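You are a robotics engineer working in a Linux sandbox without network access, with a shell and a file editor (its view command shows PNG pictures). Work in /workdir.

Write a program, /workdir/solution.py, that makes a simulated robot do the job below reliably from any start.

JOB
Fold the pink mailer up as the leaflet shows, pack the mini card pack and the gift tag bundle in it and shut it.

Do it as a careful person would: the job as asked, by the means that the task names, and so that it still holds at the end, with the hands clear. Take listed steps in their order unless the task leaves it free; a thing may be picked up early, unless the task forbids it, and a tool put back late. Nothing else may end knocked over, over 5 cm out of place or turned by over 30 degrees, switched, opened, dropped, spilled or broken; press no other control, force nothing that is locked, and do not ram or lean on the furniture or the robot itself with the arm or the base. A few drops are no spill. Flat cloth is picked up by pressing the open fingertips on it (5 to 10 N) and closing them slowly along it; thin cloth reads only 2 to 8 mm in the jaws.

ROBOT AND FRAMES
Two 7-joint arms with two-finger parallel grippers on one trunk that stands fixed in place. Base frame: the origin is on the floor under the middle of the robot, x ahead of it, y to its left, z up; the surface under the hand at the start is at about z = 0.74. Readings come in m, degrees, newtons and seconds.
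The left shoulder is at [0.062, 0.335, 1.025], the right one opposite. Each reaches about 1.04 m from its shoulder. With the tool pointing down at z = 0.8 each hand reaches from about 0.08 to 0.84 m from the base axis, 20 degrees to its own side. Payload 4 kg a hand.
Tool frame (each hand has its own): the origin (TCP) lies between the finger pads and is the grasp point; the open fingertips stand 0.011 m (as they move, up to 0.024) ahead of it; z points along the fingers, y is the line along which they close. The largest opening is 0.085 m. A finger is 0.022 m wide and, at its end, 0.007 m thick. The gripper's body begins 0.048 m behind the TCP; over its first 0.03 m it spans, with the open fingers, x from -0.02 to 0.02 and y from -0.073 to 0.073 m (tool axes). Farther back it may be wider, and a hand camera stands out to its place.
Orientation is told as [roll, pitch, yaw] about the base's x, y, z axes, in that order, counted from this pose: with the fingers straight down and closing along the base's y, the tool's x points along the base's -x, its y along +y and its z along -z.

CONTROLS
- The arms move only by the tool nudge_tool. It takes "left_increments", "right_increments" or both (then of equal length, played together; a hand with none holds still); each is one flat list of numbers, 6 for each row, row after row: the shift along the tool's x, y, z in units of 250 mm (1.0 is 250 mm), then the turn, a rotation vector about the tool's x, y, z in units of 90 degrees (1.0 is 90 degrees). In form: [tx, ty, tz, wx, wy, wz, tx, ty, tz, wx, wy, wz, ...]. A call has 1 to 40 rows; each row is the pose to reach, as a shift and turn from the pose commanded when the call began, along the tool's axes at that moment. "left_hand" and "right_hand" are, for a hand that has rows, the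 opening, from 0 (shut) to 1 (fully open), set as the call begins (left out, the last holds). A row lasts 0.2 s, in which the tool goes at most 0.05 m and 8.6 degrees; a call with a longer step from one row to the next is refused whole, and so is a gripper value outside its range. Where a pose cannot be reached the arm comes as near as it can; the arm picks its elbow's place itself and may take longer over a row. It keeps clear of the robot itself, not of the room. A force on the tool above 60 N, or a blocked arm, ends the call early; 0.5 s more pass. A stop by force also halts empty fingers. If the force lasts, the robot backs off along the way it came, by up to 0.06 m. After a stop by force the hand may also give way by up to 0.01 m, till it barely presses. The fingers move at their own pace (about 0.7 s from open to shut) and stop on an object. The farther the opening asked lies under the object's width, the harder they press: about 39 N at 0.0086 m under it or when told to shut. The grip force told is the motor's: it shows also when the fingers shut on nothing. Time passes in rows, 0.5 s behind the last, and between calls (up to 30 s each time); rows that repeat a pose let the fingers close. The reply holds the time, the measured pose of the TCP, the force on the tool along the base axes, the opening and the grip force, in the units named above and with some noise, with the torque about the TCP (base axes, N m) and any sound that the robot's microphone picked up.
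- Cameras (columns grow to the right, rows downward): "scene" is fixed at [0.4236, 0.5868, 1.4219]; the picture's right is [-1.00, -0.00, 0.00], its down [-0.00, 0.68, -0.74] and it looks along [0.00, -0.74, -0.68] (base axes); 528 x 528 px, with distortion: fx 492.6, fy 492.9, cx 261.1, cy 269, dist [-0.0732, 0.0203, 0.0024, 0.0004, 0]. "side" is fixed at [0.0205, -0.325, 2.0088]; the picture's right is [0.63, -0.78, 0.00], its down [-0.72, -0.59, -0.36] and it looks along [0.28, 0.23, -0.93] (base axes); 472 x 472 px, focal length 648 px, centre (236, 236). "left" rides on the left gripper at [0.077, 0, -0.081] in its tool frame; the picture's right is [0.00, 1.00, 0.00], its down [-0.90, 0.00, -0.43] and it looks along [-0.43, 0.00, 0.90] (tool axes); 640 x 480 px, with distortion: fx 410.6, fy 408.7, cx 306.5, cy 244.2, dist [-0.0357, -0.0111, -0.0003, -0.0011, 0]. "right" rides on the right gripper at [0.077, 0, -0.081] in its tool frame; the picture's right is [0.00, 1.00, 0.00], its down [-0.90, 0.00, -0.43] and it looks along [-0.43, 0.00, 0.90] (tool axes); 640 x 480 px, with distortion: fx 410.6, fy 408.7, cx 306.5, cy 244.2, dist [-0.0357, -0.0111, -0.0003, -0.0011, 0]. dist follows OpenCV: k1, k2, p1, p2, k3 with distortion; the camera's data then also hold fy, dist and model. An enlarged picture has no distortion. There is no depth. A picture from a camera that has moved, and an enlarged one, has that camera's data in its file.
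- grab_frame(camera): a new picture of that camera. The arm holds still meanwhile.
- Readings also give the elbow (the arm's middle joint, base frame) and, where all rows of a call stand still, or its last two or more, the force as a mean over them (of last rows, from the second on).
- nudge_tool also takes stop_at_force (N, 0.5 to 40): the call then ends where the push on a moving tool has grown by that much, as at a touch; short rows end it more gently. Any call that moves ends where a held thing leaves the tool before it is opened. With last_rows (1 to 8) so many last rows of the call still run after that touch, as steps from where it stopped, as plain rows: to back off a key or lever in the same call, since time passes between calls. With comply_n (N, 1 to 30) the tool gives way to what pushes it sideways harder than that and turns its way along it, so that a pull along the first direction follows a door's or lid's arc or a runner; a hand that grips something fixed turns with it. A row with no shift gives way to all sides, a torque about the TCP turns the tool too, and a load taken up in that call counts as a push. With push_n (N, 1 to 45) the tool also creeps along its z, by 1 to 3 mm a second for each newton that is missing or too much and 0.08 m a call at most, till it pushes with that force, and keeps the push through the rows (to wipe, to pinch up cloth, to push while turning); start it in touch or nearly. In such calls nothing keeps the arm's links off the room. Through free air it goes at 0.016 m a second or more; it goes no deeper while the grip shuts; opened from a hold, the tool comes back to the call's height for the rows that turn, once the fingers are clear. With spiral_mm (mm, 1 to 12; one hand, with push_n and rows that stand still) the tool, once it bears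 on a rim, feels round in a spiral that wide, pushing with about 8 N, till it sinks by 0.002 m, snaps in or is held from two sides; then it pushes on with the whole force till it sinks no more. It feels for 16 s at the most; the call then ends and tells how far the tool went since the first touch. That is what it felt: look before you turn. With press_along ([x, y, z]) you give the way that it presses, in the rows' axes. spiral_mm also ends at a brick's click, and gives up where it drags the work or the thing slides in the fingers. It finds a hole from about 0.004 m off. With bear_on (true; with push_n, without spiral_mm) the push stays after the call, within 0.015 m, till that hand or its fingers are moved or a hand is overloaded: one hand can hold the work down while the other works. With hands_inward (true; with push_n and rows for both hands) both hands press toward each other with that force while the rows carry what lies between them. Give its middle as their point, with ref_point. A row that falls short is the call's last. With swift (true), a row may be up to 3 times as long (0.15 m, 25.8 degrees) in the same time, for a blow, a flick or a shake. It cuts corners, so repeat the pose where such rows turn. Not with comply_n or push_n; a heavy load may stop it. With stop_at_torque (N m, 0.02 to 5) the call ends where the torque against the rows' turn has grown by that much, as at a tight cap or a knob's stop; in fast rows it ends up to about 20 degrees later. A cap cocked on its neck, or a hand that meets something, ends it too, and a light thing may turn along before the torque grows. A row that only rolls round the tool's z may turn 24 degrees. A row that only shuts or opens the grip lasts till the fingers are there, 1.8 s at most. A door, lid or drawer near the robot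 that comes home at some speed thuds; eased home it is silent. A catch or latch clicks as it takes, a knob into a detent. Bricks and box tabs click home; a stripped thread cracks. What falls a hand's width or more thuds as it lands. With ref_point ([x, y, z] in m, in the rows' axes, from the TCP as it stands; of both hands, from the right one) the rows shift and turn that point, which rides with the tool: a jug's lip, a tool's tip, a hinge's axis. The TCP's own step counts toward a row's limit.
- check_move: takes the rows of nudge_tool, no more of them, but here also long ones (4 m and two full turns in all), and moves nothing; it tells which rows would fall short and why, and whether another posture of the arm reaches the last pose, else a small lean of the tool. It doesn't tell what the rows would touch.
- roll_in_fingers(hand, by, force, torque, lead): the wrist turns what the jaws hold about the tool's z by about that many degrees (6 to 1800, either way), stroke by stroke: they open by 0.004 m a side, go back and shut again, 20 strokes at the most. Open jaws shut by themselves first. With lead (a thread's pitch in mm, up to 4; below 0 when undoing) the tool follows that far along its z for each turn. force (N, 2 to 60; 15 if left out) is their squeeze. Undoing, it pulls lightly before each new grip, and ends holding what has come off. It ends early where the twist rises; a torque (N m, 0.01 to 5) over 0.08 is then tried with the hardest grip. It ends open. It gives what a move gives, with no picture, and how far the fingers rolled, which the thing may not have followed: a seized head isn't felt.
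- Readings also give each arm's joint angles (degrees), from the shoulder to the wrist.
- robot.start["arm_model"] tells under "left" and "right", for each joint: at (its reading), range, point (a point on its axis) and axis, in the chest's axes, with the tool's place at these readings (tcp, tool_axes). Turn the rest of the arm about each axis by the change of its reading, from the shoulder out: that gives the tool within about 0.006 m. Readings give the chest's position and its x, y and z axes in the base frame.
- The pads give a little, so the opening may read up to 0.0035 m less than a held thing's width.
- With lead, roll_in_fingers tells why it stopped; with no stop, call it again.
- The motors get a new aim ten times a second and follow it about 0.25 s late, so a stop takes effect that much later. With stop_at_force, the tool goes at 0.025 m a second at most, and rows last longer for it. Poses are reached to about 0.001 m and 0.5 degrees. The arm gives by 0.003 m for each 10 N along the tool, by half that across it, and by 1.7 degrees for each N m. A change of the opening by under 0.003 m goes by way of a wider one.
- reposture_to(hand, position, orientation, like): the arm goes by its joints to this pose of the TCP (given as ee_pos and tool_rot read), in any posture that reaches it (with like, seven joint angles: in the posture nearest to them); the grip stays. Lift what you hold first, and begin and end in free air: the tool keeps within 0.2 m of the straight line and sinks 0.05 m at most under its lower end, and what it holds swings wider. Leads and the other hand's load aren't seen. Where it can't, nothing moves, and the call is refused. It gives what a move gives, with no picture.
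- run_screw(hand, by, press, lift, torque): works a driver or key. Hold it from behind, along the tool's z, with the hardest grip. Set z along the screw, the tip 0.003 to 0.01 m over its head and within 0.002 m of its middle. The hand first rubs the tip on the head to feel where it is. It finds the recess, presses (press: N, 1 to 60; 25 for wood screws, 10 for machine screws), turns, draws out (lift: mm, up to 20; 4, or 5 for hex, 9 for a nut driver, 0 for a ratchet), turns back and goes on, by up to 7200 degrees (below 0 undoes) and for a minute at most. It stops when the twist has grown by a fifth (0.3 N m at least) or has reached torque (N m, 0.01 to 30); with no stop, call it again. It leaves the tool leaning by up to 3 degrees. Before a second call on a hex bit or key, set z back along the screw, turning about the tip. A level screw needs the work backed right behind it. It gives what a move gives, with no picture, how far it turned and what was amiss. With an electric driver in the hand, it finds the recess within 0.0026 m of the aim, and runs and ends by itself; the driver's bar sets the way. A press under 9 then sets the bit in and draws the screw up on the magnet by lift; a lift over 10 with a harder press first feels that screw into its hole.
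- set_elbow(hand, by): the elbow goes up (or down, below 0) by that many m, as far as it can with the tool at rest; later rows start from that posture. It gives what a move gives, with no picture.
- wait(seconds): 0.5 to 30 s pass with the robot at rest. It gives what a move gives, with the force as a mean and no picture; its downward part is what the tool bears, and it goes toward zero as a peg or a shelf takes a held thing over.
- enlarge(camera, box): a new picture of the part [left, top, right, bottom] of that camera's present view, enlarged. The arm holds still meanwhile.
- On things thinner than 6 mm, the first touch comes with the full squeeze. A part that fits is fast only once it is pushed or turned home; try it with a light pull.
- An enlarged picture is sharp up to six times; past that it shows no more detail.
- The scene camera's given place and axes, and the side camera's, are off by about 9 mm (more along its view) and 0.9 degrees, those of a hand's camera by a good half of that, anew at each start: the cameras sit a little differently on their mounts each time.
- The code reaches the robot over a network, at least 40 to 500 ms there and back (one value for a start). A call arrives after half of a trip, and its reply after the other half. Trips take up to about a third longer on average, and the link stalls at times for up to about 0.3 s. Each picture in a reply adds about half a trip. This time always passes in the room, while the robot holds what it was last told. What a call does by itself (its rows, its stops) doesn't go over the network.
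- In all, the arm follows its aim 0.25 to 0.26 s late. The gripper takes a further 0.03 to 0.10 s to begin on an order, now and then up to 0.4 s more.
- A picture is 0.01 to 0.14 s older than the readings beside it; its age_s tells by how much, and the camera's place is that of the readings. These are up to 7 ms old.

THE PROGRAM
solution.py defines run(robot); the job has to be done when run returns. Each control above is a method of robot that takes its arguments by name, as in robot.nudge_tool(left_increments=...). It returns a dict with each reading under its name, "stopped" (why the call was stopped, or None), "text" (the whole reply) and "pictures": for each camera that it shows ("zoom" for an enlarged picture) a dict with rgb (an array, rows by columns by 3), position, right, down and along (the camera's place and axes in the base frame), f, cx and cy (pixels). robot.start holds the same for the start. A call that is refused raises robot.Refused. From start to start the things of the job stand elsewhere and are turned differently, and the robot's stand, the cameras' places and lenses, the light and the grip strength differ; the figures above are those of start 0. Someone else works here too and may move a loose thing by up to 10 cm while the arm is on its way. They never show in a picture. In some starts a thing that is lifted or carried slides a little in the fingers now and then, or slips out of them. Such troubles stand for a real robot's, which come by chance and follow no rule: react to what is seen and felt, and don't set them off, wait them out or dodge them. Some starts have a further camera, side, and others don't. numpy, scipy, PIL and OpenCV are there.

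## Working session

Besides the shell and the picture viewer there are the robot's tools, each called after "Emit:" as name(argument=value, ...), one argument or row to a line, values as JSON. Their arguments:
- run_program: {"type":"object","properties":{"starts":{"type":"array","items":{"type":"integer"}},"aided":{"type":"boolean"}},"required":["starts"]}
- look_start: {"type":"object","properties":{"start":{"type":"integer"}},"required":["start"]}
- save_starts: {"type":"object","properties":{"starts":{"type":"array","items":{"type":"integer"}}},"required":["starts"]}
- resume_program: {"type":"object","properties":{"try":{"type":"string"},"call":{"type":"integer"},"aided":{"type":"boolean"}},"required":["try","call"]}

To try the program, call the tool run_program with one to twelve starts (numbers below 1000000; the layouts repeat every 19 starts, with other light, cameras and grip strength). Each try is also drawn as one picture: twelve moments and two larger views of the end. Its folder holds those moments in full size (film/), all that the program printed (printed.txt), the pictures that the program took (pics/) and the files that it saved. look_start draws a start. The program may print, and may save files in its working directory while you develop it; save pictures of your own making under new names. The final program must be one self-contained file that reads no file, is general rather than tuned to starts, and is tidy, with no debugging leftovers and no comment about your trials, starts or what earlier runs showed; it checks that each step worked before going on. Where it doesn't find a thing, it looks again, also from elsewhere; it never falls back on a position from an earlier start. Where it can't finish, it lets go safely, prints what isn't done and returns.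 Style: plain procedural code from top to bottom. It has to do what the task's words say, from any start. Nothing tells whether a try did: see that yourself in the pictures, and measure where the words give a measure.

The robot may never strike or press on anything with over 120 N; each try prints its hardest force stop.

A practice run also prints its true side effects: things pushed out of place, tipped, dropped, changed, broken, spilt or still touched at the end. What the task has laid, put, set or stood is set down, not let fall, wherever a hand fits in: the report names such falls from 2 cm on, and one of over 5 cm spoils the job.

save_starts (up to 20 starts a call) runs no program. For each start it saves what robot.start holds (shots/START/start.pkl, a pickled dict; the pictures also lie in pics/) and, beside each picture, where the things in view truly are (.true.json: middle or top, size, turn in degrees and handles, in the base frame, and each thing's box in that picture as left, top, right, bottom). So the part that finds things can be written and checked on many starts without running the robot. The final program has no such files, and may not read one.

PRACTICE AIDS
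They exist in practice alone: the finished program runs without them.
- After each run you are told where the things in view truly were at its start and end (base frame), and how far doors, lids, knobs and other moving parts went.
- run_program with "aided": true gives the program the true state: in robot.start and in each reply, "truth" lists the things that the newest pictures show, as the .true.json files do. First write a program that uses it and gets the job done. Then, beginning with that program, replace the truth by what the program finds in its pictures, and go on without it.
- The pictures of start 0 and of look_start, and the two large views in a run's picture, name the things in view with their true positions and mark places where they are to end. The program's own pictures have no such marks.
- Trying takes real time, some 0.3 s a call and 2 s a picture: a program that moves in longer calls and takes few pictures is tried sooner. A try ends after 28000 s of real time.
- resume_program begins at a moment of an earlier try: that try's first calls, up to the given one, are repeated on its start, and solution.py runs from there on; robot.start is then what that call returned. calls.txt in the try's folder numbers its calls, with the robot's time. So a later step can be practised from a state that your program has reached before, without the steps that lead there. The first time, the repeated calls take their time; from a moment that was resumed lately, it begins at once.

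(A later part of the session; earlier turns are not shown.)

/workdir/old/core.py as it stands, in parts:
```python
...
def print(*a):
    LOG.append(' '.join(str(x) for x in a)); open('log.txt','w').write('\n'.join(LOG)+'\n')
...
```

Emit:
run_program(
  starts=[1,15,12,29,25],
  aided=true,
)

```text
start 1: the program ran to its end; ended at 35 s after 24 calls; force stops 0; side effects: none; picture: runs/045_start1/film.png
truly, at the start (base frame, m): pink mailer middle [0.524, 0.319, 0.741], turned -173.0 degrees; mini card pack middle [0.457, 0.49, 0.749], turned 171.0 degrees; pink mailer inside top [0.525, 0.315, 0.743], turned -173.0 degrees; gift tag bundle middle [0.38, -0.281, 0.749], turned 75.0 degrees; pink mailer front wall middle [0.514, 0.402, 0.741], turned to 0.0 degrees (shut 90.0, open 0.0); pink mailer right front ear middle [0.406, 0.387, 0.741], turned to -0.0 degrees (shut 90.0, open 0.0); pink mailer right lid wing middle [0.446, 0.142, 0.741], turned to 0.0 degrees (shut 90.0, open 0.0); pink mailer left front ear middle [0.622, 0.414, 0.741], turned to -0.0 degrees (shut 90.0, open 0.0); pink mailer right outer wall middle [0.407, 0.305, 0.741], turned to -0.0 degrees (shut 90.0, open 0.0); pink mailer tuck flap middle [0.554, 0.077, 0.741], turned to -0.0 degrees (shut 90.0, open 0.0); pink mailer right wall top middle [0.374, 0.301, 0.741], turned to 0.0 degrees (shut 90.0, open 0.0); pink mailer right back ear middle [0.426, 0.224, 0.741], turned to 0.0 degrees (shut 90.0, open 0.0); pink mailer left outer wall middle [0.641, 0.333, 0.741], turned to -0.0 degrees (shut 90.0, open 0.0); pink mailer lid middle [0.544, 0.155, 0.741], turned to -0.0 degrees (shut 90.0, open 0.0); pink mailer right inner wall middle [0.342, 0.297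, 0.741], turned to 0.0 degrees (shut 90.0, open 0.0); pink mailer back wall middle [0.534, 0.236, 0.741], turned to -0.0 degrees (shut 90.0, open 0.0)
truly, at the end (base frame, m): pink mailer middle [0.524, 0.319, 0.741], turned -173.0 degrees; mini card pack middle [0.457, 0.49, 0.749], turned 171.0 degrees; pink mailer inside top [0.525, 0.315, 0.743], turned -173.0 degrees; gift tag bundle middle [0.38, -0.281, 0.749], turned 75.0 degrees; pink mailer right front ear middle [0.406, 0.387, 0.741], turned to -0.0 degrees (shut 90.0, open 0.0); pink mailer front wall middle [0.514, 0.402, 0.741], turned to 0.0 degrees (shut 90.0, open 0.0); pink mailer right outer wall middle [0.407, 0.305, 0.741], turned to -0.0 degrees (shut 90.0, open 0.0); pink mailer right wall top middle [0.374, 0.301, 0.741], turned to 0.0 degrees (shut 90.0, open 0.0); pink mailer right inner wall middle [0.342, 0.297, 0.741], turned to 0.0 degrees (shut 90.0, open 0.0); pink mailer left front ear middle [0.622, 0.414, 0.741], turned to -0.0 degrees (shut 90.0, open 0.0); pink mailer right back ear middle [0.426, 0.224, 0.741], turned to 0.0 degrees (shut 90.0, open 0.0); pink mailer back wall middle [0.534, 0.236, 0.741], turned to -0.0 degrees (shut 90.0, open 0.0); pink mailer left outer wall middle [0.641, 0.333, 0.741], turned to -0.0 degrees (shut 90.0, open 0.0); pink mailer left wall top middle [0.674, 0.337, 0.741], turned to 0.0 degrees (shut 90.0, open 0.0)
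truly, parts that move: pink mailer front wall turns from 90 (shut) to 0 (open) degrees: 0 at the start, 0 to 0 on the way, 0 at the end; pink mailer right front ear turns from 90 (shut) to 0 (open) degrees: -0 at the start, -0 to -0 on the way, -0 at the end; pink mailer right lid wing turns from 90 (shut) to 0 (open) degrees: 0 at the start, 0 to 0 on the way, 0 at the end; pink mailer left front ear turns from 90 (shut) to 0 (open) degrees: -0 at the start, -0 to -0 on the way, -0 at the end; pink mailer right outer wall turns from 90 (shut) to 0 (open) degrees: -0 at the start, -0 to -0 on the way, -0 at the end; pink mailer tuck flap turns from 90 (shut) to 0 (open) degrees: -0 at the start, -0 to -0 on the way, -0 at the end; pink mailer right wall top turns from 90 (shut) to 0 (open) degrees: 0 at the start, 0 to 0 on the way, 0 at the end; pink mailer right back ear turns from 90 (shut) to 0 (open) degrees: 0 at the start, 0 to 0 on the way, 0 at the end

start 15: the program ran to its end; ended at 34 s after 24 calls; force stops 0; side effects: none; picture: runs/045_start15/film.png
truly, at the start (base frame, m): pink mailer middle [0.472, 0.024, 0.741], turned -123.0 degrees; mini card pack middle [0.534, 0.474, 0.749], turned -36.0 degrees; pink mailer inside top [0.475, 0.022, 0.743], turned -123.0 degrees; gift tag bundle middle [0.512, -0.295, 0.749], turned -110.0 degrees; pink mailer right lid wing middle [0.558, -0.148, 0.741], turned to 0.0 degrees (shut 90.0, open 0.0); pink mailer right back ear middle [0.482, -0.112, 0.741], turned to 0.0 degrees (shut 90.0, open 0.0); pink mailer lid middle [0.611, -0.065, 0.741], turned to -0.0 degrees (shut 90.0, open 0.0); pink mailer back wall middle [0.542, -0.021, 0.741], turned to -0.0 degrees (shut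 90.0, open 0.0); pink mailer right outer wall middle [0.408, -0.075, 0.741], turned to -0.0 degrees (shut 90.0, open 0.0); pink mailer right wall top middle [0.39, -0.103, 0.741], turned to 0.0 degrees (shut 90.0, open 0.0); pink mailer right inner wall middle [0.373, -0.13, 0.741], turned to 0.0 degrees (shut 90.0, open 0.0); pink mailer tuck flap middle [0.677, -0.107, 0.741], turned to -0.0 degrees (shut 90.0, open 0.0); pink mailer left inner wall middle [0.57, 0.178, 0.741], turned to 0.0 degrees (shut 90.0, open 0.0); pink mailer left wall top middle [0.553, 0.151, 0.741], turned to 0.0 degrees (shut 90.0, open 0.0); pink mailer left front ear middle [0.461, 0.16, 0.741], turned to -0.0 degrees (shut 90.0, open 0.0); pink mailer left lid wing middle [0.665, 0.018, 0.741], turned to 0.0 degrees (shut 90.0, open 0.0)
truly, at the end (base frame, m): pink mailer middle [0.472, 0.024, 0.741], turned -123.0 degrees; mini card pack middle [0.534, 0.474, 0.749], turned -36.0 degrees; pink mailer inside top [0.475, 0.022, 0.743], turned -123.0 degrees; gift tag bundle middle [0.512, -0.295, 0.749], turned -110.0 degrees; pink mailer left front ear middle [0.461, 0.16, 0.741], turned to -0.0 degrees (shut 90.0, open 0.0); pink mailer right inner wall middle [0.373, -0.13, 0.741], turned to 0.0 degrees (shut 90.0, open 0.0); pink mailer left inner wall middle [0.57, 0.178, 0.741], turned to 0.0 degrees (shut 90.0, open 0.0); pink mailer left wall top middle [0.553, 0.151, 0.741], turned to 0.0 degrees (shut 90.0, open 0.0); pink mailer left outer wall middle [0.535, 0.123, 0.741], turned to -0.0 degrees (shut 90.0, open 0.0); pink mailer right wall top middle [0.39, -0.103, 0.741], turned to 0.0 degrees (shut 90.0, open 0.0); pink mailer right back ear middle [0.482, -0.112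, 0.741], turned to 0.0 degrees (shut 90.0, open 0.0); pink mailer right lid wing middle [0.558, -0.148, 0.741], turned to 0.0 degrees (shut 90.0, open 0.0); pink mailer front wall middle [0.402, 0.069, 0.741], turned to 0.0 degrees (shut 90.0, open 0.0); pink mailer right outer wall middle [0.408, -0.075, 0.741], turned to -0.0 degrees (shut 90.0, open 0.0); pink mailer left back ear middle [0.599, 0.071, 0.741], turned to 0.0 degrees (shut 90.0, open 0.0); pink mailer right front ear middle [0.344, -0.023, 0.741], turned to -0.0 degrees (shut 90.0, open 0.0)
truly, parts that move: pink mailer right lid wing turns from 90 (shut) to 0 (open) degrees: 0 at the start, 0 to 0 on the way, 0 at the end; pink mailer right back ear turns from 90 (shut) to 0 (open) degrees: 0 at the start, 0 to 0 on the way, 0 at the end; pink mailer lid turns from 90 (shut) to 0 (open) degrees: -0 at the start, -0 to -0 on the way, -0 at the end; pink mailer back wall turns from 90 (shut) to 0 (open) degrees: -0 at the start, -0 to -0 on the way, -0 at the end; pink mailer right outer wall turns from 90 (shut) to 0 (open) degrees: -0 at the start, -0 to -0 on the way, -0 at the end; pink mailer right wall top turns from 90 (shut) to 0 (open) degrees: 0 at the start, 0 to 0 on the way, 0 at the end; pink mailer right inner wall turns from 90 (shut) to 0 (open) degrees: 0 at the start, 0 to 0 on the way, 0 at the end; pink mailer tuck flap turns from 90 (shut) to 0 (open) degrees: -0 at the start, -0 to -0 on the way, -0 at the end

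start 12: the program ran to its end; ended at 39 s after 24 calls; force stops 0; side effects: none; picture: runs/045_start12/film.png
truly, at the start (base frame, m): pink mailer middle [0.477, 0.078, 0.741], turned -144.0 degrees; mini card pack middle [0.354, 0.305, 0.749], turned 1.0 degrees; pink mailer inside top [0.48, 0.075, 0.743], turned -144.0 degrees; gift tag bundle middle [0.346, -0.356, 0.749], turned -63.0 degrees; pink mailer right lid wing middle [0.497, -0.114, 0.741], turned to 0.0 degrees (shut 90.0, open 0.0); pink mailer tuck flap middle [0.622, -0.118, 0.741], turned to -0.0 degrees (shut 90.0, open 0.0); pink mailer front wall middle [0.428, 0.145, 0.741], turned to 0.0 degrees (shut 90.0, open 0.0); pink mailer lid middle [0.576, -0.055, 0.741], turned to -0.0 degrees (shut 90.0, open 0.0); pink mailer right back ear middle [0.439, -0.053, 0.741], turned to 0.0 degrees (shut 90.0, open 0.0); pink mailer left front ear middle [0.516, 0.208, 0.741], turned to -0.0 degrees (shut 90.0, open 0.0); pink mailer right front ear middle [0.341, 0.079, 0.741], turned to -0.0 degrees (shut 90.0, open 0.0); pink mailer back wall middle [0.527, 0.011, 0.741], turned to -0.0 degrees (shut 90.0, open 0.0); pink mailer left outer wall middle [0.572, 0.148, 0.741], turned to -0.0 degrees (shut 90.0, open 0.0); pink mailer left wall top middle [0.599, 0.167, 0.741], turned to 0.0 degrees (shut 90.0, open 0.0); pink mailer right outer wall middle [0.382, 0.008, 0.741], turned to -0.0 degrees (shut 90.0, open 0.0); pink mailer right wall top middle [0.356, -0.012, 0.741], turned to 0.0 degrees (shut 90.0, open 0.0)
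truly, at the end (base frame, m): pink mailer middle [0.477, 0.078, 0.741], turned -144.0 degrees; mini card pack middle [0.354, 0.305, 0.749], turned 1.0 degrees; pink mailer inside top [0.48, 0.075, 0.743], turned -144.0 degrees; gift tag bundle middle [0.346, -0.356, 0.749], turned -63.0 degrees; pink mailer left front ear middle [0.516, 0.208, 0.741], turned to -0.0 degrees (shut 90.0, open 0.0); pink mailer front wall middle [0.428, 0.145, 0.741], turned to 0.0 degrees (shut 90.0, open 0.0); pink mailer right lid wing middle [0.497, -0.114, 0.741], turned to 0.0 degrees (shut 90.0, open 0.0); pink mailer left outer wall middle [0.572, 0.148, 0.741], turned to -0.0 degrees (shut 90.0, open 0.0); pink mailer left wall top middle [0.599, 0.167, 0.741], turned to 0.0 degrees (shut 90.0, open 0.0); pink mailer left inner wall middle [0.625, 0.187, 0.741], turned to 0.0 degrees (shut 90.0, open 0.0); pink mailer right front ear middle [0.341, 0.079, 0.741], turned to -0.0 degrees (shut 90.0, open 0.0); pink mailer right back ear middle [0.439, -0.053, 0.741], turned to 0.0 degrees (shut 90.0, open 0.0); pink mailer tuck flap middle [0.622, -0.118, 0.741], turned to -0.0 degrees (shut 90.0, open 0.0)
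truly, parts that move: pink mailer right lid wing turns from 90 (shut) to 0 (open) degrees: 0 at the start, 0 to 0 on the way, 0 at the end; pink mailer tuck flap turns from 90 (shut) to 0 (open) degrees: -0 at the start, -0 to -0 on the way, -0 at the end; pink mailer front wall turns from 90 (shut) to 0 (open) degrees: 0 at the start, 0 to 0 on the way, 0 at the end; pink mailer lid turns from 90 (shut) to 0 (open) degrees: -0 at the start, -0 to -0 on the way, -0 at the end; pink mailer right back ear turns from 90 (shut) to 0 (open) degrees: 0 at the start, 0 to 0 on the way, 0 at the end; pink mailer left front ear turns from 90 (shut) to 0 (open) degrees: -0 at the start, -0 to -0 on the way, -0 at the end; pink mailer right front ear turns from 90 (shut) to 0 (open) degrees: -0 at the start, -0 to -0 on the way, -0 at the end; pink mailer back wall turns from 90 (shut) to 0 (open) degrees: -0 at the start, -0 to -0 on the way, -0 at the end

start 29: the program ran to its end; ended at 46 s after 24 calls; force stops 0; side effects: none; picture: runs/045_start29/film.png
truly, at the start (base frame, m): pink mailer middle [0.324, 0.105, 0.741], turned -96.0 degrees; mini card pack middle [0.433, 0.405, 0.749], turned -173.0 degrees; pink mailer inside top [0.328, 0.105, 0.743], turned -96.0 degrees; gift tag bundle middle [0.411, -0.187, 0.749], turned 10.0 degrees; pink mailer right back ear middle [0.394, -0.011, 0.741], turned to 0.0 degrees (shut 90.0, open 0.0); pink mailer right outer wall middle [0.312, -0.012, 0.741], turned to -0.0 degrees (shut 90.0, open 0.0); pink mailer right wall top middle [0.308, -0.045, 0.741], turned to 0.0 degrees (shut 90.0, open 0.0); pink mailer right inner wall middle [0.305, -0.077, 0.741], turned to 0.0 degrees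 (shut 90.0, open 0.0); pink mailer right lid wing middle [0.479, -0.01, 0.741], turned to 0.0 degrees (shut 90.0, open 0.0); pink mailer back wall middle [0.407, 0.096, 0.741], turned to -0.0 degrees (shut 90.0, open 0.0); pink mailer right front ear middle [0.231, 0.005, 0.741], turned to -0.0 degrees (shut 90.0, open 0.0); pink mailer lid middle [0.488, 0.088, 0.741], turned to -0.0 degrees (shut 90.0, open 0.0); pink mailer front wall middle [0.241, 0.113, 0.741], turned to 0.0 degrees (shut 90.0, open 0.0); pink mailer left inner wall middle [0.342, 0.287, 0.741], turned to 0.0 degrees (shut 90.0, open 0.0); pink mailer left wall top middle [0.339, 0.255, 0.741], turned to 0.0 degrees (shut 90.0, open 0.0); pink mailer tuck flap middle [0.566, 0.08, 0.741], turned to -0.0 degrees (shut 90.0, open 0.0)
truly, at the end (base frame, m): pink mailer middle [0.324, 0.105, 0.741], turned -96.0 degrees; mini card pack middle [0.433, 0.405, 0.749], turned -173.0 degrees; pink mailer inside top [0.328, 0.105, 0.743], turned -96.0 degrees; gift tag bundle middle [0.411, -0.187, 0.749], turned 10.0 degrees; pink mailer left inner wall middle [0.342, 0.287, 0.741], turned to 0.0 degrees (shut 90.0, open 0.0); pink mailer left wall top middle [0.339, 0.255, 0.741], turned to 0.0 degrees (shut 90.0, open 0.0); pink mailer left outer wall middle [0.336, 0.222, 0.741], turned to -0.0 degrees (shut 90.0, open 0.0); pink mailer left back ear middle [0.417, 0.205, 0.741], turned to 0.0 degrees (shut 90.0, open 0.0); pink mailer left front ear middle [0.253, 0.221, 0.741], turned to -0.0 degrees (shut 90.0, open 0.0); pink mailer left lid wing middle [0.499, 0.186, 0.741], turned to 0.0 degrees (shut 90.0, open 0.0); pink mailer right inner wall middle [0.305, -0.077, 0.741], turned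 to 0.0 degrees (shut 90.0, open 0.0); pink mailer right wall top middle [0.308, -0.045, 0.741], turned to 0.0 degrees (shut 90.0, open 0.0)
truly, parts that move: pink mailer right back ear turns from 90 (shut) to 0 (open) degrees: 0 at the start, 0 to 0 on the way, 0 at the end; pink mailer right outer wall turns from 90 (shut) to 0 (open) degrees: -0 at the start, -0 to -0 on the way, -0 at the end; pink mailer right wall top turns from 90 (shut) to 0 (open) degrees: 0 at the start, 0 to 0 on the way, 0 at the end; pink mailer right inner wall turns from 90 (shut) to 0 (open) degrees: 0 at the start, 0 to 0 on the way, 0 at the end; pink mailer right lid wing turns from 90 (shut) to 0 (open) degrees: 0 at the start, 0 to 0 on the way, 0 at the end; pink mailer back wall turns from 90 (shut) to 0 (open) degrees: -0 at the start, -0 to -0 on the way, -0 at the end; pink mailer right front ear turns from 90 (shut) to 0 (open) degrees: -0 at the start, -0 to -0 on the way, -0 at the end; pink mailer lid turns from 90 (shut) to 0 (open) degrees: -0 at the start, -0 to -0 on the way, -0 at the end

start 25: the program ran to its end; ended at 50 s after 24 calls; force stops 0; side effects: none; picture: runs/045_start25/film.png
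truly, at the start (base frame, m): pink mailer middle [0.567, 0.046, 0.741], turned 148.0 degrees; mini card pack middle [0.531, 0.316, 0.749], turned -36.0 degrees; pink mailer inside top [0.565, 0.042, 0.743], turned 148.0 degrees; gift tag bundle middle [0.65, -0.243, 0.749], turned -145.0 degrees; pink mailer left lid wing middle [0.561, -0.147, 0.741], turned to 0.0 degrees (shut 90.0, open 0.0); pink mailer lid middle [0.478, -0.094, 0.741], turned to -0.0 degrees (shut 90.0, open 0.0); pink mailer tuck flap middle [0.437, -0.16, 0.741], turned to -0.0 degrees (shut 90.0, open 0.0); pink mailer left back ear middle [0.615, -0.082, 0.741], turned to 0.0 degrees (shut 90.0, open 0.0); pink mailer back wall middle [0.522, -0.025, 0.741], turned to -0.0 degrees (shut 90.0, open 0.0); pink mailer right front ear middle [0.519, 0.173, 0.741], turned to -0.0 degrees (shut 90.0, open 0.0); pink mailer right lid wing middle [0.395, -0.042, 0.741], turned to 0.0 degrees (shut 90.0, open 0.0); pink mailer right inner wall middle [0.413, 0.144, 0.741], turned to 0.0 degrees (shut 90.0, open 0.0); pink mailer right wall top middle [0.44, 0.126, 0.741], turned to 0.0 degrees (shut 90.0, open 0.0); pink mailer right outer wall middle [0.468, 0.109, 0.741], turned to -0.0 degrees (shut 90.0, open 0.0); pink mailer left outer wall middle [0.667, -0.018, 0.741], turned to -0.0 degrees (shut 90.0, open 0.0); pink mailer right back ear middle [0.431, 0.034, 0.741], turned to 0.0 degrees (shut 90.0, open 0.0)
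truly, at the end (base frame, m): pink mailer middle [0.567, 0.046, 0.741], turned 148.0 degrees; mini card pack middle [0.531, 0.316, 0.749], turned -36.0 degrees; pink mailer inside top [0.565, 0.042, 0.743], turned 148.0 degrees; gift tag bundle middle [0.65, -0.243, 0.749], turned -145.0 degrees; pink mailer right inner wall middle [0.413, 0.144, 0.741], turned to 0.0 degrees (shut 90.0, open 0.0); pink mailer tuck flap middle [0.437, -0.16, 0.741], turned to -0.0 degrees (shut 90.0, open 0.0); pink mailer right front ear middle [0.519, 0.173, 0.741], turned to -0.0 degrees (shut 90.0, open 0.0); pink mailer right wall top middle [0.44, 0.126, 0.741], turned to 0.0 degrees (shut 90.0, open 0.0); pink mailer right outer wall middle [0.468, 0.109, 0.741], turned to -0.0 degrees (shut 90.0, open 0.0); pink mailer left lid wing middle [0.561, -0.147, 0.741], turned to 0.0 degrees (shut 90.0, open 0.0); pink mailer lid middle [0.478, -0.094, 0.741], turned to -0.0 degrees (shut 90.0, open 0.0); pink mailer right back ear middle [0.431, 0.034, 0.741], turned to 0.0 degrees (shut 90.0, open 0.0); pink mailer front wall middle [0.612, 0.116, 0.741], turned to 0.0 degrees (shut 90.0, open 0.0); pink mailer right lid wing middle [0.395, -0.042, 0.741], turned to 0.0 degrees (shut 90.0, open 0.0)
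truly, parts that move: pink mailer left lid wing turns from 90 (shut) to 0 (open) degrees: 0 at the start, 0 to 0 on the way, 0 at the end; pink mailer lid turns from 90 (shut) to 0 (open) degrees: -0 at the start, -0 to -0 on the way, -0 at the end; pink mailer tuck flap turns from 90 (shut) to 0 (open) degrees: -0 at the start, -0 to -0 on the way, -0 at the end; pink mailer left back ear turns from 90 (shut) to 0 (open) degrees: 0 at the start, 0 to 0 on the way, 0 at the end; pink mailer back wall turns from 90 (shut) to 0 (open) degrees: -0 at the start, -0 to -0 on the way, -0 at the end; pink mailer right front ear turns from 90 (shut) to 0 (open) degrees: -0 at the start, -0 to -0 on the way, -0 at the end; pink mailer right lid wing turns from 90 (shut) to 0 (open) degrees: 0 at the start, 0 to 0 on the way, 0 at the end; pink mailer right inner wall turns from 90 (shut) to 0 (open) degrees: 0 at the start, 0 to 0 on the way, 0 at the end
```

```bash
cd /workdir && ./lg 5 | grep -v frame; python3 - <<'E'
import cv2,glob,numpy as np
rows=[]
for d in sorted(glob.glob('runs/045*')):
    fs=[f for f in sorted(glob.glob(d+'/pics/*.png')) if ('left' in f or 'right' in f) and '000_' not in f]; print(d,len(fs))
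    rows.append(np.hstack([cv2.resize(cv2.imread(fs[i]),(384,288),interpolation=cv2.INTER_AREA) for i in (0,1,4,5,len(fs)-1)]))
cv2.imwrite('v/a.png',np.vstack(rows))
E
```

```text
04:28:54
runs/045_start1
   ! 8 ['left hand out of reach approached as far as the arm can: row 7 (row 7: joint 6 7 at its end (1 is at the shoulder); short by 0.002 m and 10.0 degrees)']
   ! 10 ['left hand out of reach approached as far as the arm can: row 1 (row 1: joint 6 7 at its end (1 is at the shoulder); short by 0.002 m and 8.0 degrees)']
runs/045_start12
runs/045_start15
   ! 8 ['left hand out of reach approached as far as the arm can: row 1 (row 1: joint 6 7 at its end (1 is at the shoulder); short by 0.002 m and 6.0 degrees)']
   ! 10 ['left hand out of reach approached as far as the arm can: row 1 (row 1: joint 6 7 at its end (1 is at the shoulder); short by 0.002 m and 8.0 degrees)']
runs/045_start25
runs/045_start29
   ! 8 ['left hand out of reach approached as far as the arm can: row 5 (row 5: joint 6 7 at its end (1 is at the shoulder); short by 0.002 m and 9.0 degrees)']
   ! 10 ['left hand out of reach approached as far as the arm can: row 1 (row 1: joint 6 7 at its end (1 is at the shoulder); short by 0.001 m and 7.0 degrees)']
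runs/045_start1 10
runs/045_start12 10
runs/045_start15 10
runs/045_start25 10
runs/045_start29 10cat: runs/045_start12/log.txt: No such file or directory
cat: runs/045_start25/log.txt: No such file or directory
```

View /workdir/v/a.png

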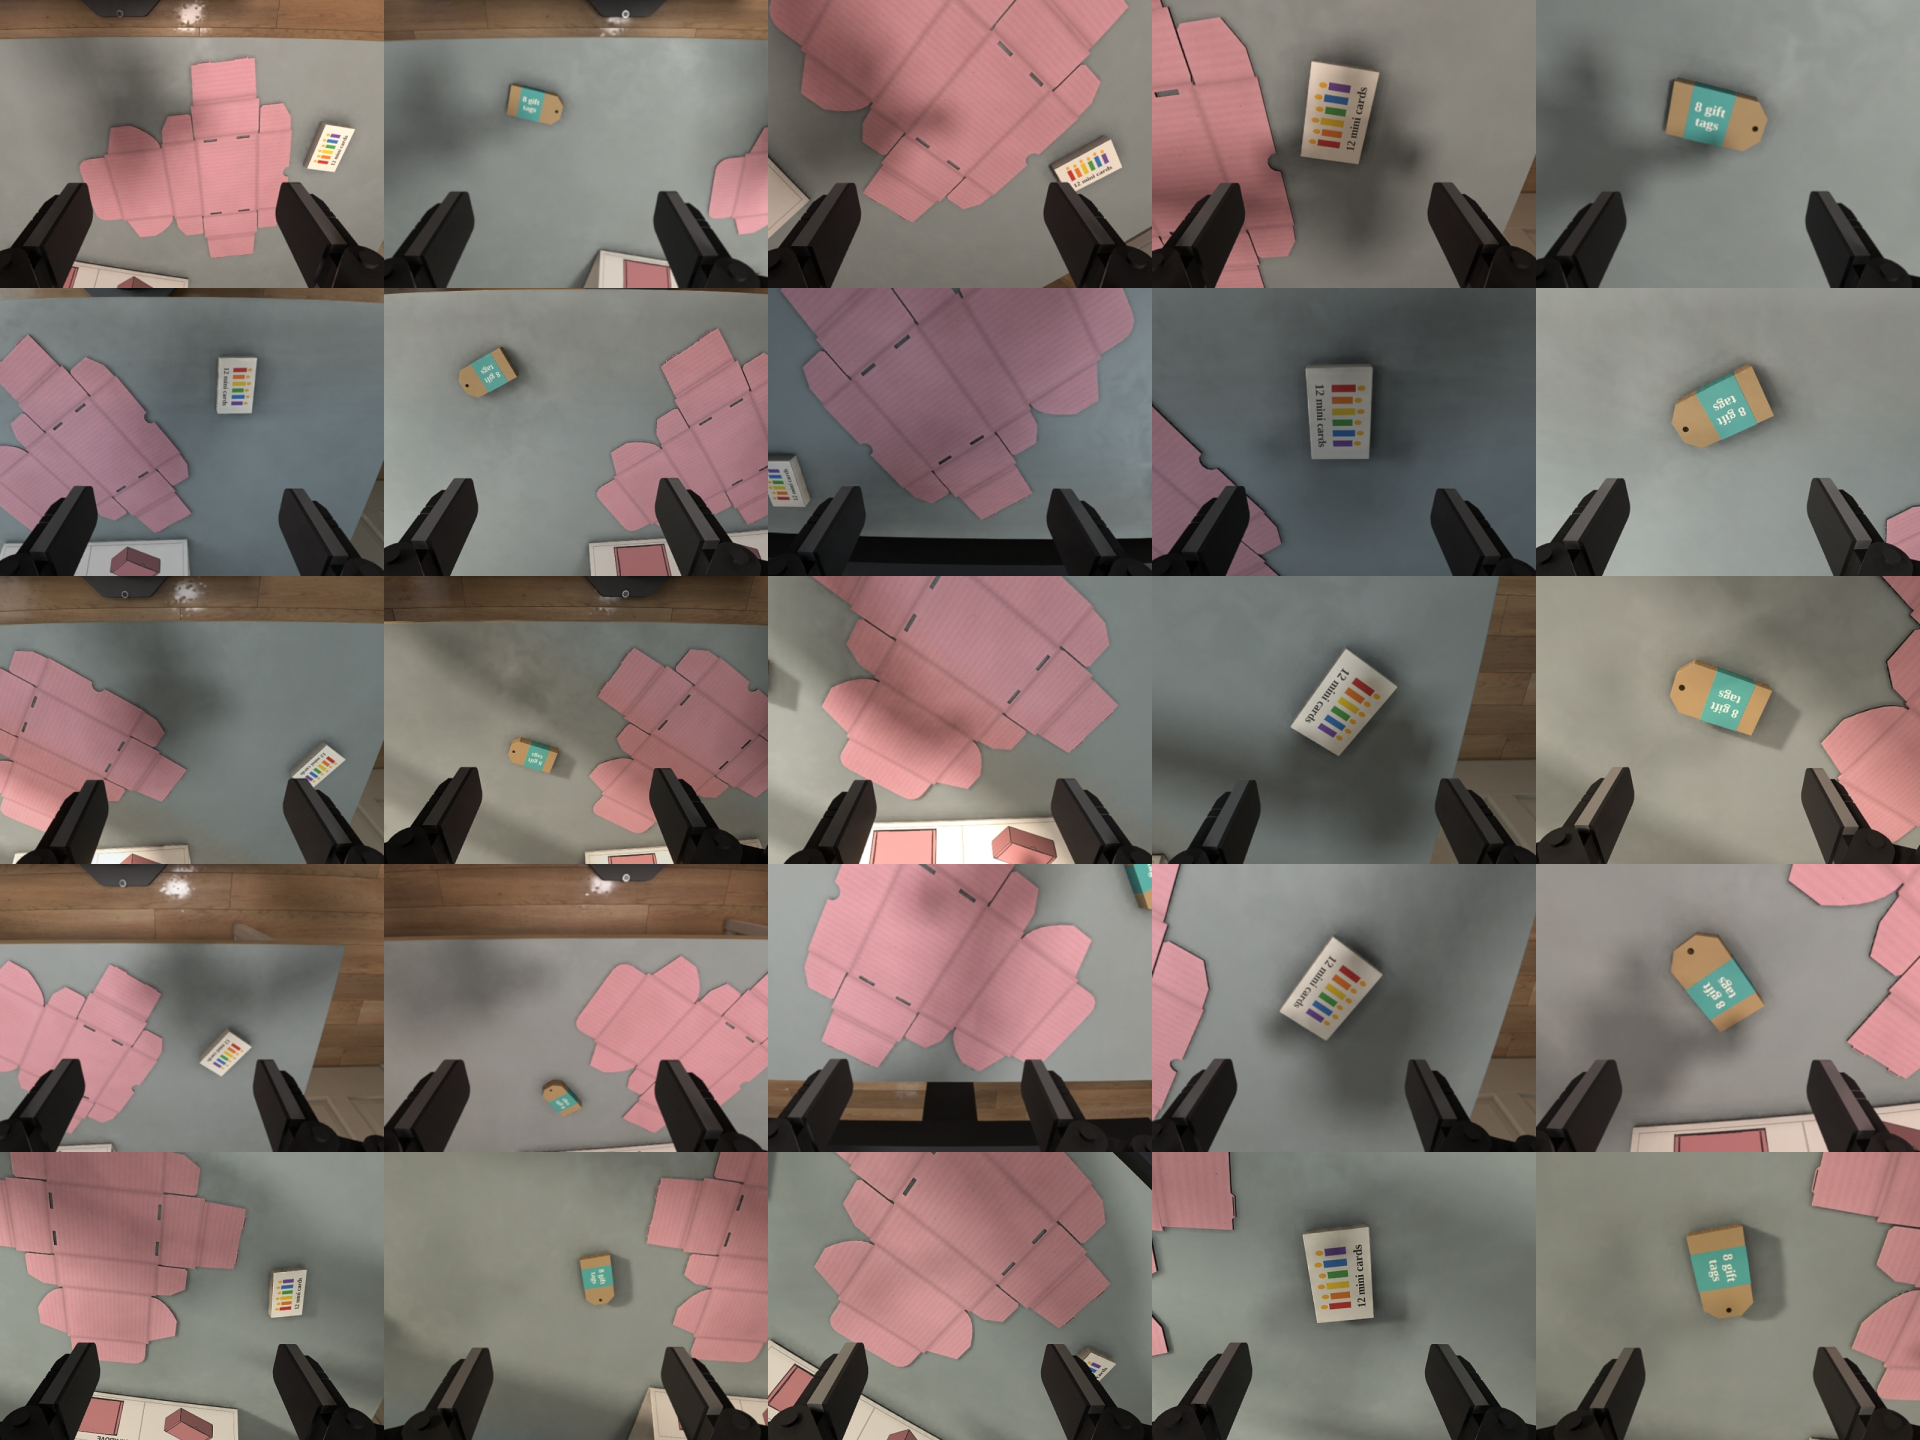

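```bash
cd /workdir && ls && cat mk && cat a_motion.py
```

```text
a_motion.py
c_ops.py
chk.py
dev.py
dry.py
e.py
geo.py
lg
mk
old
pics
runs
shots
solution.py
start0
t2.py
t3.py
t5.py
t6.py
t7.py
v
zs
#!/usr/bin/env python3
import sys,pickle,glob
res=None
if len(sys.argv)>2:
    d=glob.glob('/workdir/runs/'+(sys.argv[1] if '_' in sys.argv[1] else '%03d_*'%int(sys.argv[1])))[0]; res=pickle.load(open(d+'/kept.pkl','rb'))[int(sys.argv[2])]; print(d)
src=''.join(open(f).read() for f in sorted(glob.glob('/workdir/[a-d]_*.py')))
open('/workdir/solution.py','w').write('RESUME=%r\n'%res+src+open('/workdir/dev.py').read()+open('/workdir/e.py').read())
compile(open('/workdir/solution.py').read(),'s','exec')
import cv2
import numpy as np
from scipy.optimize import least_squares
from scipy.spatial.transform import Rotation

HANDS = ("left", "right")
SIDE = {"left": -1, "right": 1}
OTHER = {"left": "right", "right": "left"}
U, V, W = np.eye(3)
CARD = 2.8
GIVE = 0.5
S = {}


class Failed(Exception):
    """A step that could not be done."""


# ---------------------------------------------------------------- motion

def turn(axis, degrees):
    return Rotation.from_rotvec(np.asarray(axis, float) * np.radians(degrees)).as_matrix()


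def sin(degrees):
    return np.sin(np.radians(degrees))


def cos(degrees):
    return np.cos(np.radians(degrees))


def wrap(degrees, period=360):
    return (degrees + period / 2) % period - period / 2


def tip_ahead(gap):
    """How far the fingertips stand ahead of the TCP."""
    return np.sqrt(57.5 ** 2 - (gap / 2 - 5.7) ** 2) - 33.2


def axes_of(pose):
    """Tool axes of a pose, on the hand's own side."""
    twist, out, back = pose[3:]
    upright = np.array([[0, -1, 0], [-1, 0, 0], [0, 0, -1.0]])
    return turn([-back, out, 0], 1) @ turn(W, -twist) @ upright


def at(point, twist, out=0, back=0, x=0, y=0):
    """The pose that puts the fingertips' point (x, y) at the given place."""
    pose = np.array([*point, twist, out, back], float)
    pose[:3] -= axes_of(pose) @ [x, y, 0]
    return pose


def shifted(pose, *shift):
    return pose + np.r_[shift, np.zeros(6 - len(shift))]


def frame_axes(hand):
    return turn(W, S["frame"][3]) @ np.diag([SIDE[hand], 1, 1])


def to_tool(hand, pose):
    """TCP and tool axes in the base frame."""
    axes = frame_axes(hand) @ axes_of(pose) @ np.diag([1, SIDE[hand], 1])
    tip = S["frame"][:3] + frame_axes(hand) @ pose[:3]
    return tip - axes[:, 2] * tip_ahead(S["gap"][hand]), axes


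def to_pose(hand, tcp, axes):
    tip = frame_axes(hand).T @ (tcp + axes[:, 2] * tip_ahead(S["gap"][hand]) - S["frame"][:3])
    axes = frame_axes(hand).T @ axes
    wrist = -axes[:, 2]
    lean = wrist[:2] * np.degrees(np.arccos(min(wrist[2], 1))) / max(np.hypot(*wrist[:2]), 1e-9)
    camera = turn([lean[1], -lean[0], 0], 1) @ axes[:, 0]
    twist = (np.degrees(np.arctan2(-camera[0], -camera[1])) + 50) % 360 - 50
    return np.r_[tip, twist, lean]


def measured(hand):
    reply = S["reply"]
    axes = Rotation.from_euler("xyz", reply[hand + "_tool_rot"], degrees=True).as_matrix() @ np.diag([-1, 1, -1])
    return np.array(reply[hand + "_ee_pos"]) * 1000, axes


def where(hand):
    return to_pose(hand, *measured(hand))


def aim(hand):
    return to_pose(hand, *S["aim"][hand])


def force(hand):
    return frame_axes(hand).T @ np.array(S["reply"][hand + "_ft_force"])


def width(hand):
    return S["reply"][hand + "_gripper_width"] * 1000


def call(name, **arguments):
    reply = getattr(S["robot"], name)(**arguments)
    if "left_ee_pos" in reply:
        S["reply"] = reply
    return reply


def move(paths, gaps=None, step=45, rest=0, press=None, **options):
    """Lead the hands through their lists of poses together; tell whether they got to the end."""
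    paths = dict(paths)
    for hand in paths:
        if hand in S["loaded"] and np.linalg.norm(force(hand)) < 2.2:
            S["aim"][hand] = measured(hand)
            S["loaded"].discard(hand)
    for hand, gap in (gaps or {}).items():
        paths.setdefault(hand, [aim(hand)])
        S["gap"][hand] = gap
        options[hand + "_hand"] = gap / 85
    rows = {hand: [S["aim"][hand]] for hand in paths}
    for i in range(max(len(path) for path in paths.values())):
        legs = {hand: (to_pose(hand, *rows[hand][-1]), np.asarray(path[min(i, len(path) - 1)], float))
                for hand, path in paths.items()}
        count = 1
        for hand, (a, b) in legs.items():
            tools = [to_tool(hand, a + (b - a) * t) for t in np.linspace(0, 1, 9)]
            for (p, first), (q, second) in zip(tools, tools[1:]):
                angle = np.degrees(Rotation.from_matrix(first.T @ second).magnitude())
                count = max(count, int(8 * max(np.linalg.norm(q - p) / step, angle / 8.2)) + 1)
        for hand, (a, b) in legs.items():
            rows[hand] += [to_tool(hand, a + (b - a) * (j + 1) / count) for j in range(count)]
    rows = {hand: row[1:] + row[-1:] * rest for hand, row in rows.items()}
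    for first in range(0, len(rows[hand]), 40):
        arguments = dict(options)
        for hand in rows:
            origin, axes = S["aim"][hand]
            part = rows[hand][first:first + 40]
            arguments[hand + "_increments"] = [
                float(value) for p, turned in part
                for value in np.r_[axes.T @ (p - origin) / 250,
                                   Rotation.from_matrix(axes.T @ turned).as_rotvec() / (np.pi / 2)]]
            if press is not None:
                arguments["press_along"] = [float(value) for value in axes.T @ frame_axes(hand) @ press]
            S["aim"][hand] = part[-1]
        reply = call("nudge_tool", **arguments)
        short = bool(reply["stopped"]) or "out of reach" in reply["text"]
        if short or "push_n" in options:
            for hand in rows:
                tcp, axes = measured(hand)
                S["aim"][hand] = tcp - GIVE * np.array(reply[hand + "_ft_force"]), axes
                S["loaded"].add(hand)
        if short:
            return False
    return True


def begin(robot):
    S.clear()
    S.update(robot=robot, reply=robot.start, loaded=set(), frame=np.array([400, 0, 740, -90.0]))
    S["gap"] = {hand: max(0, width(hand)) for hand in HANDS}
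    S["aim"] = {hand: measured(hand) for hand in HANDS}
```

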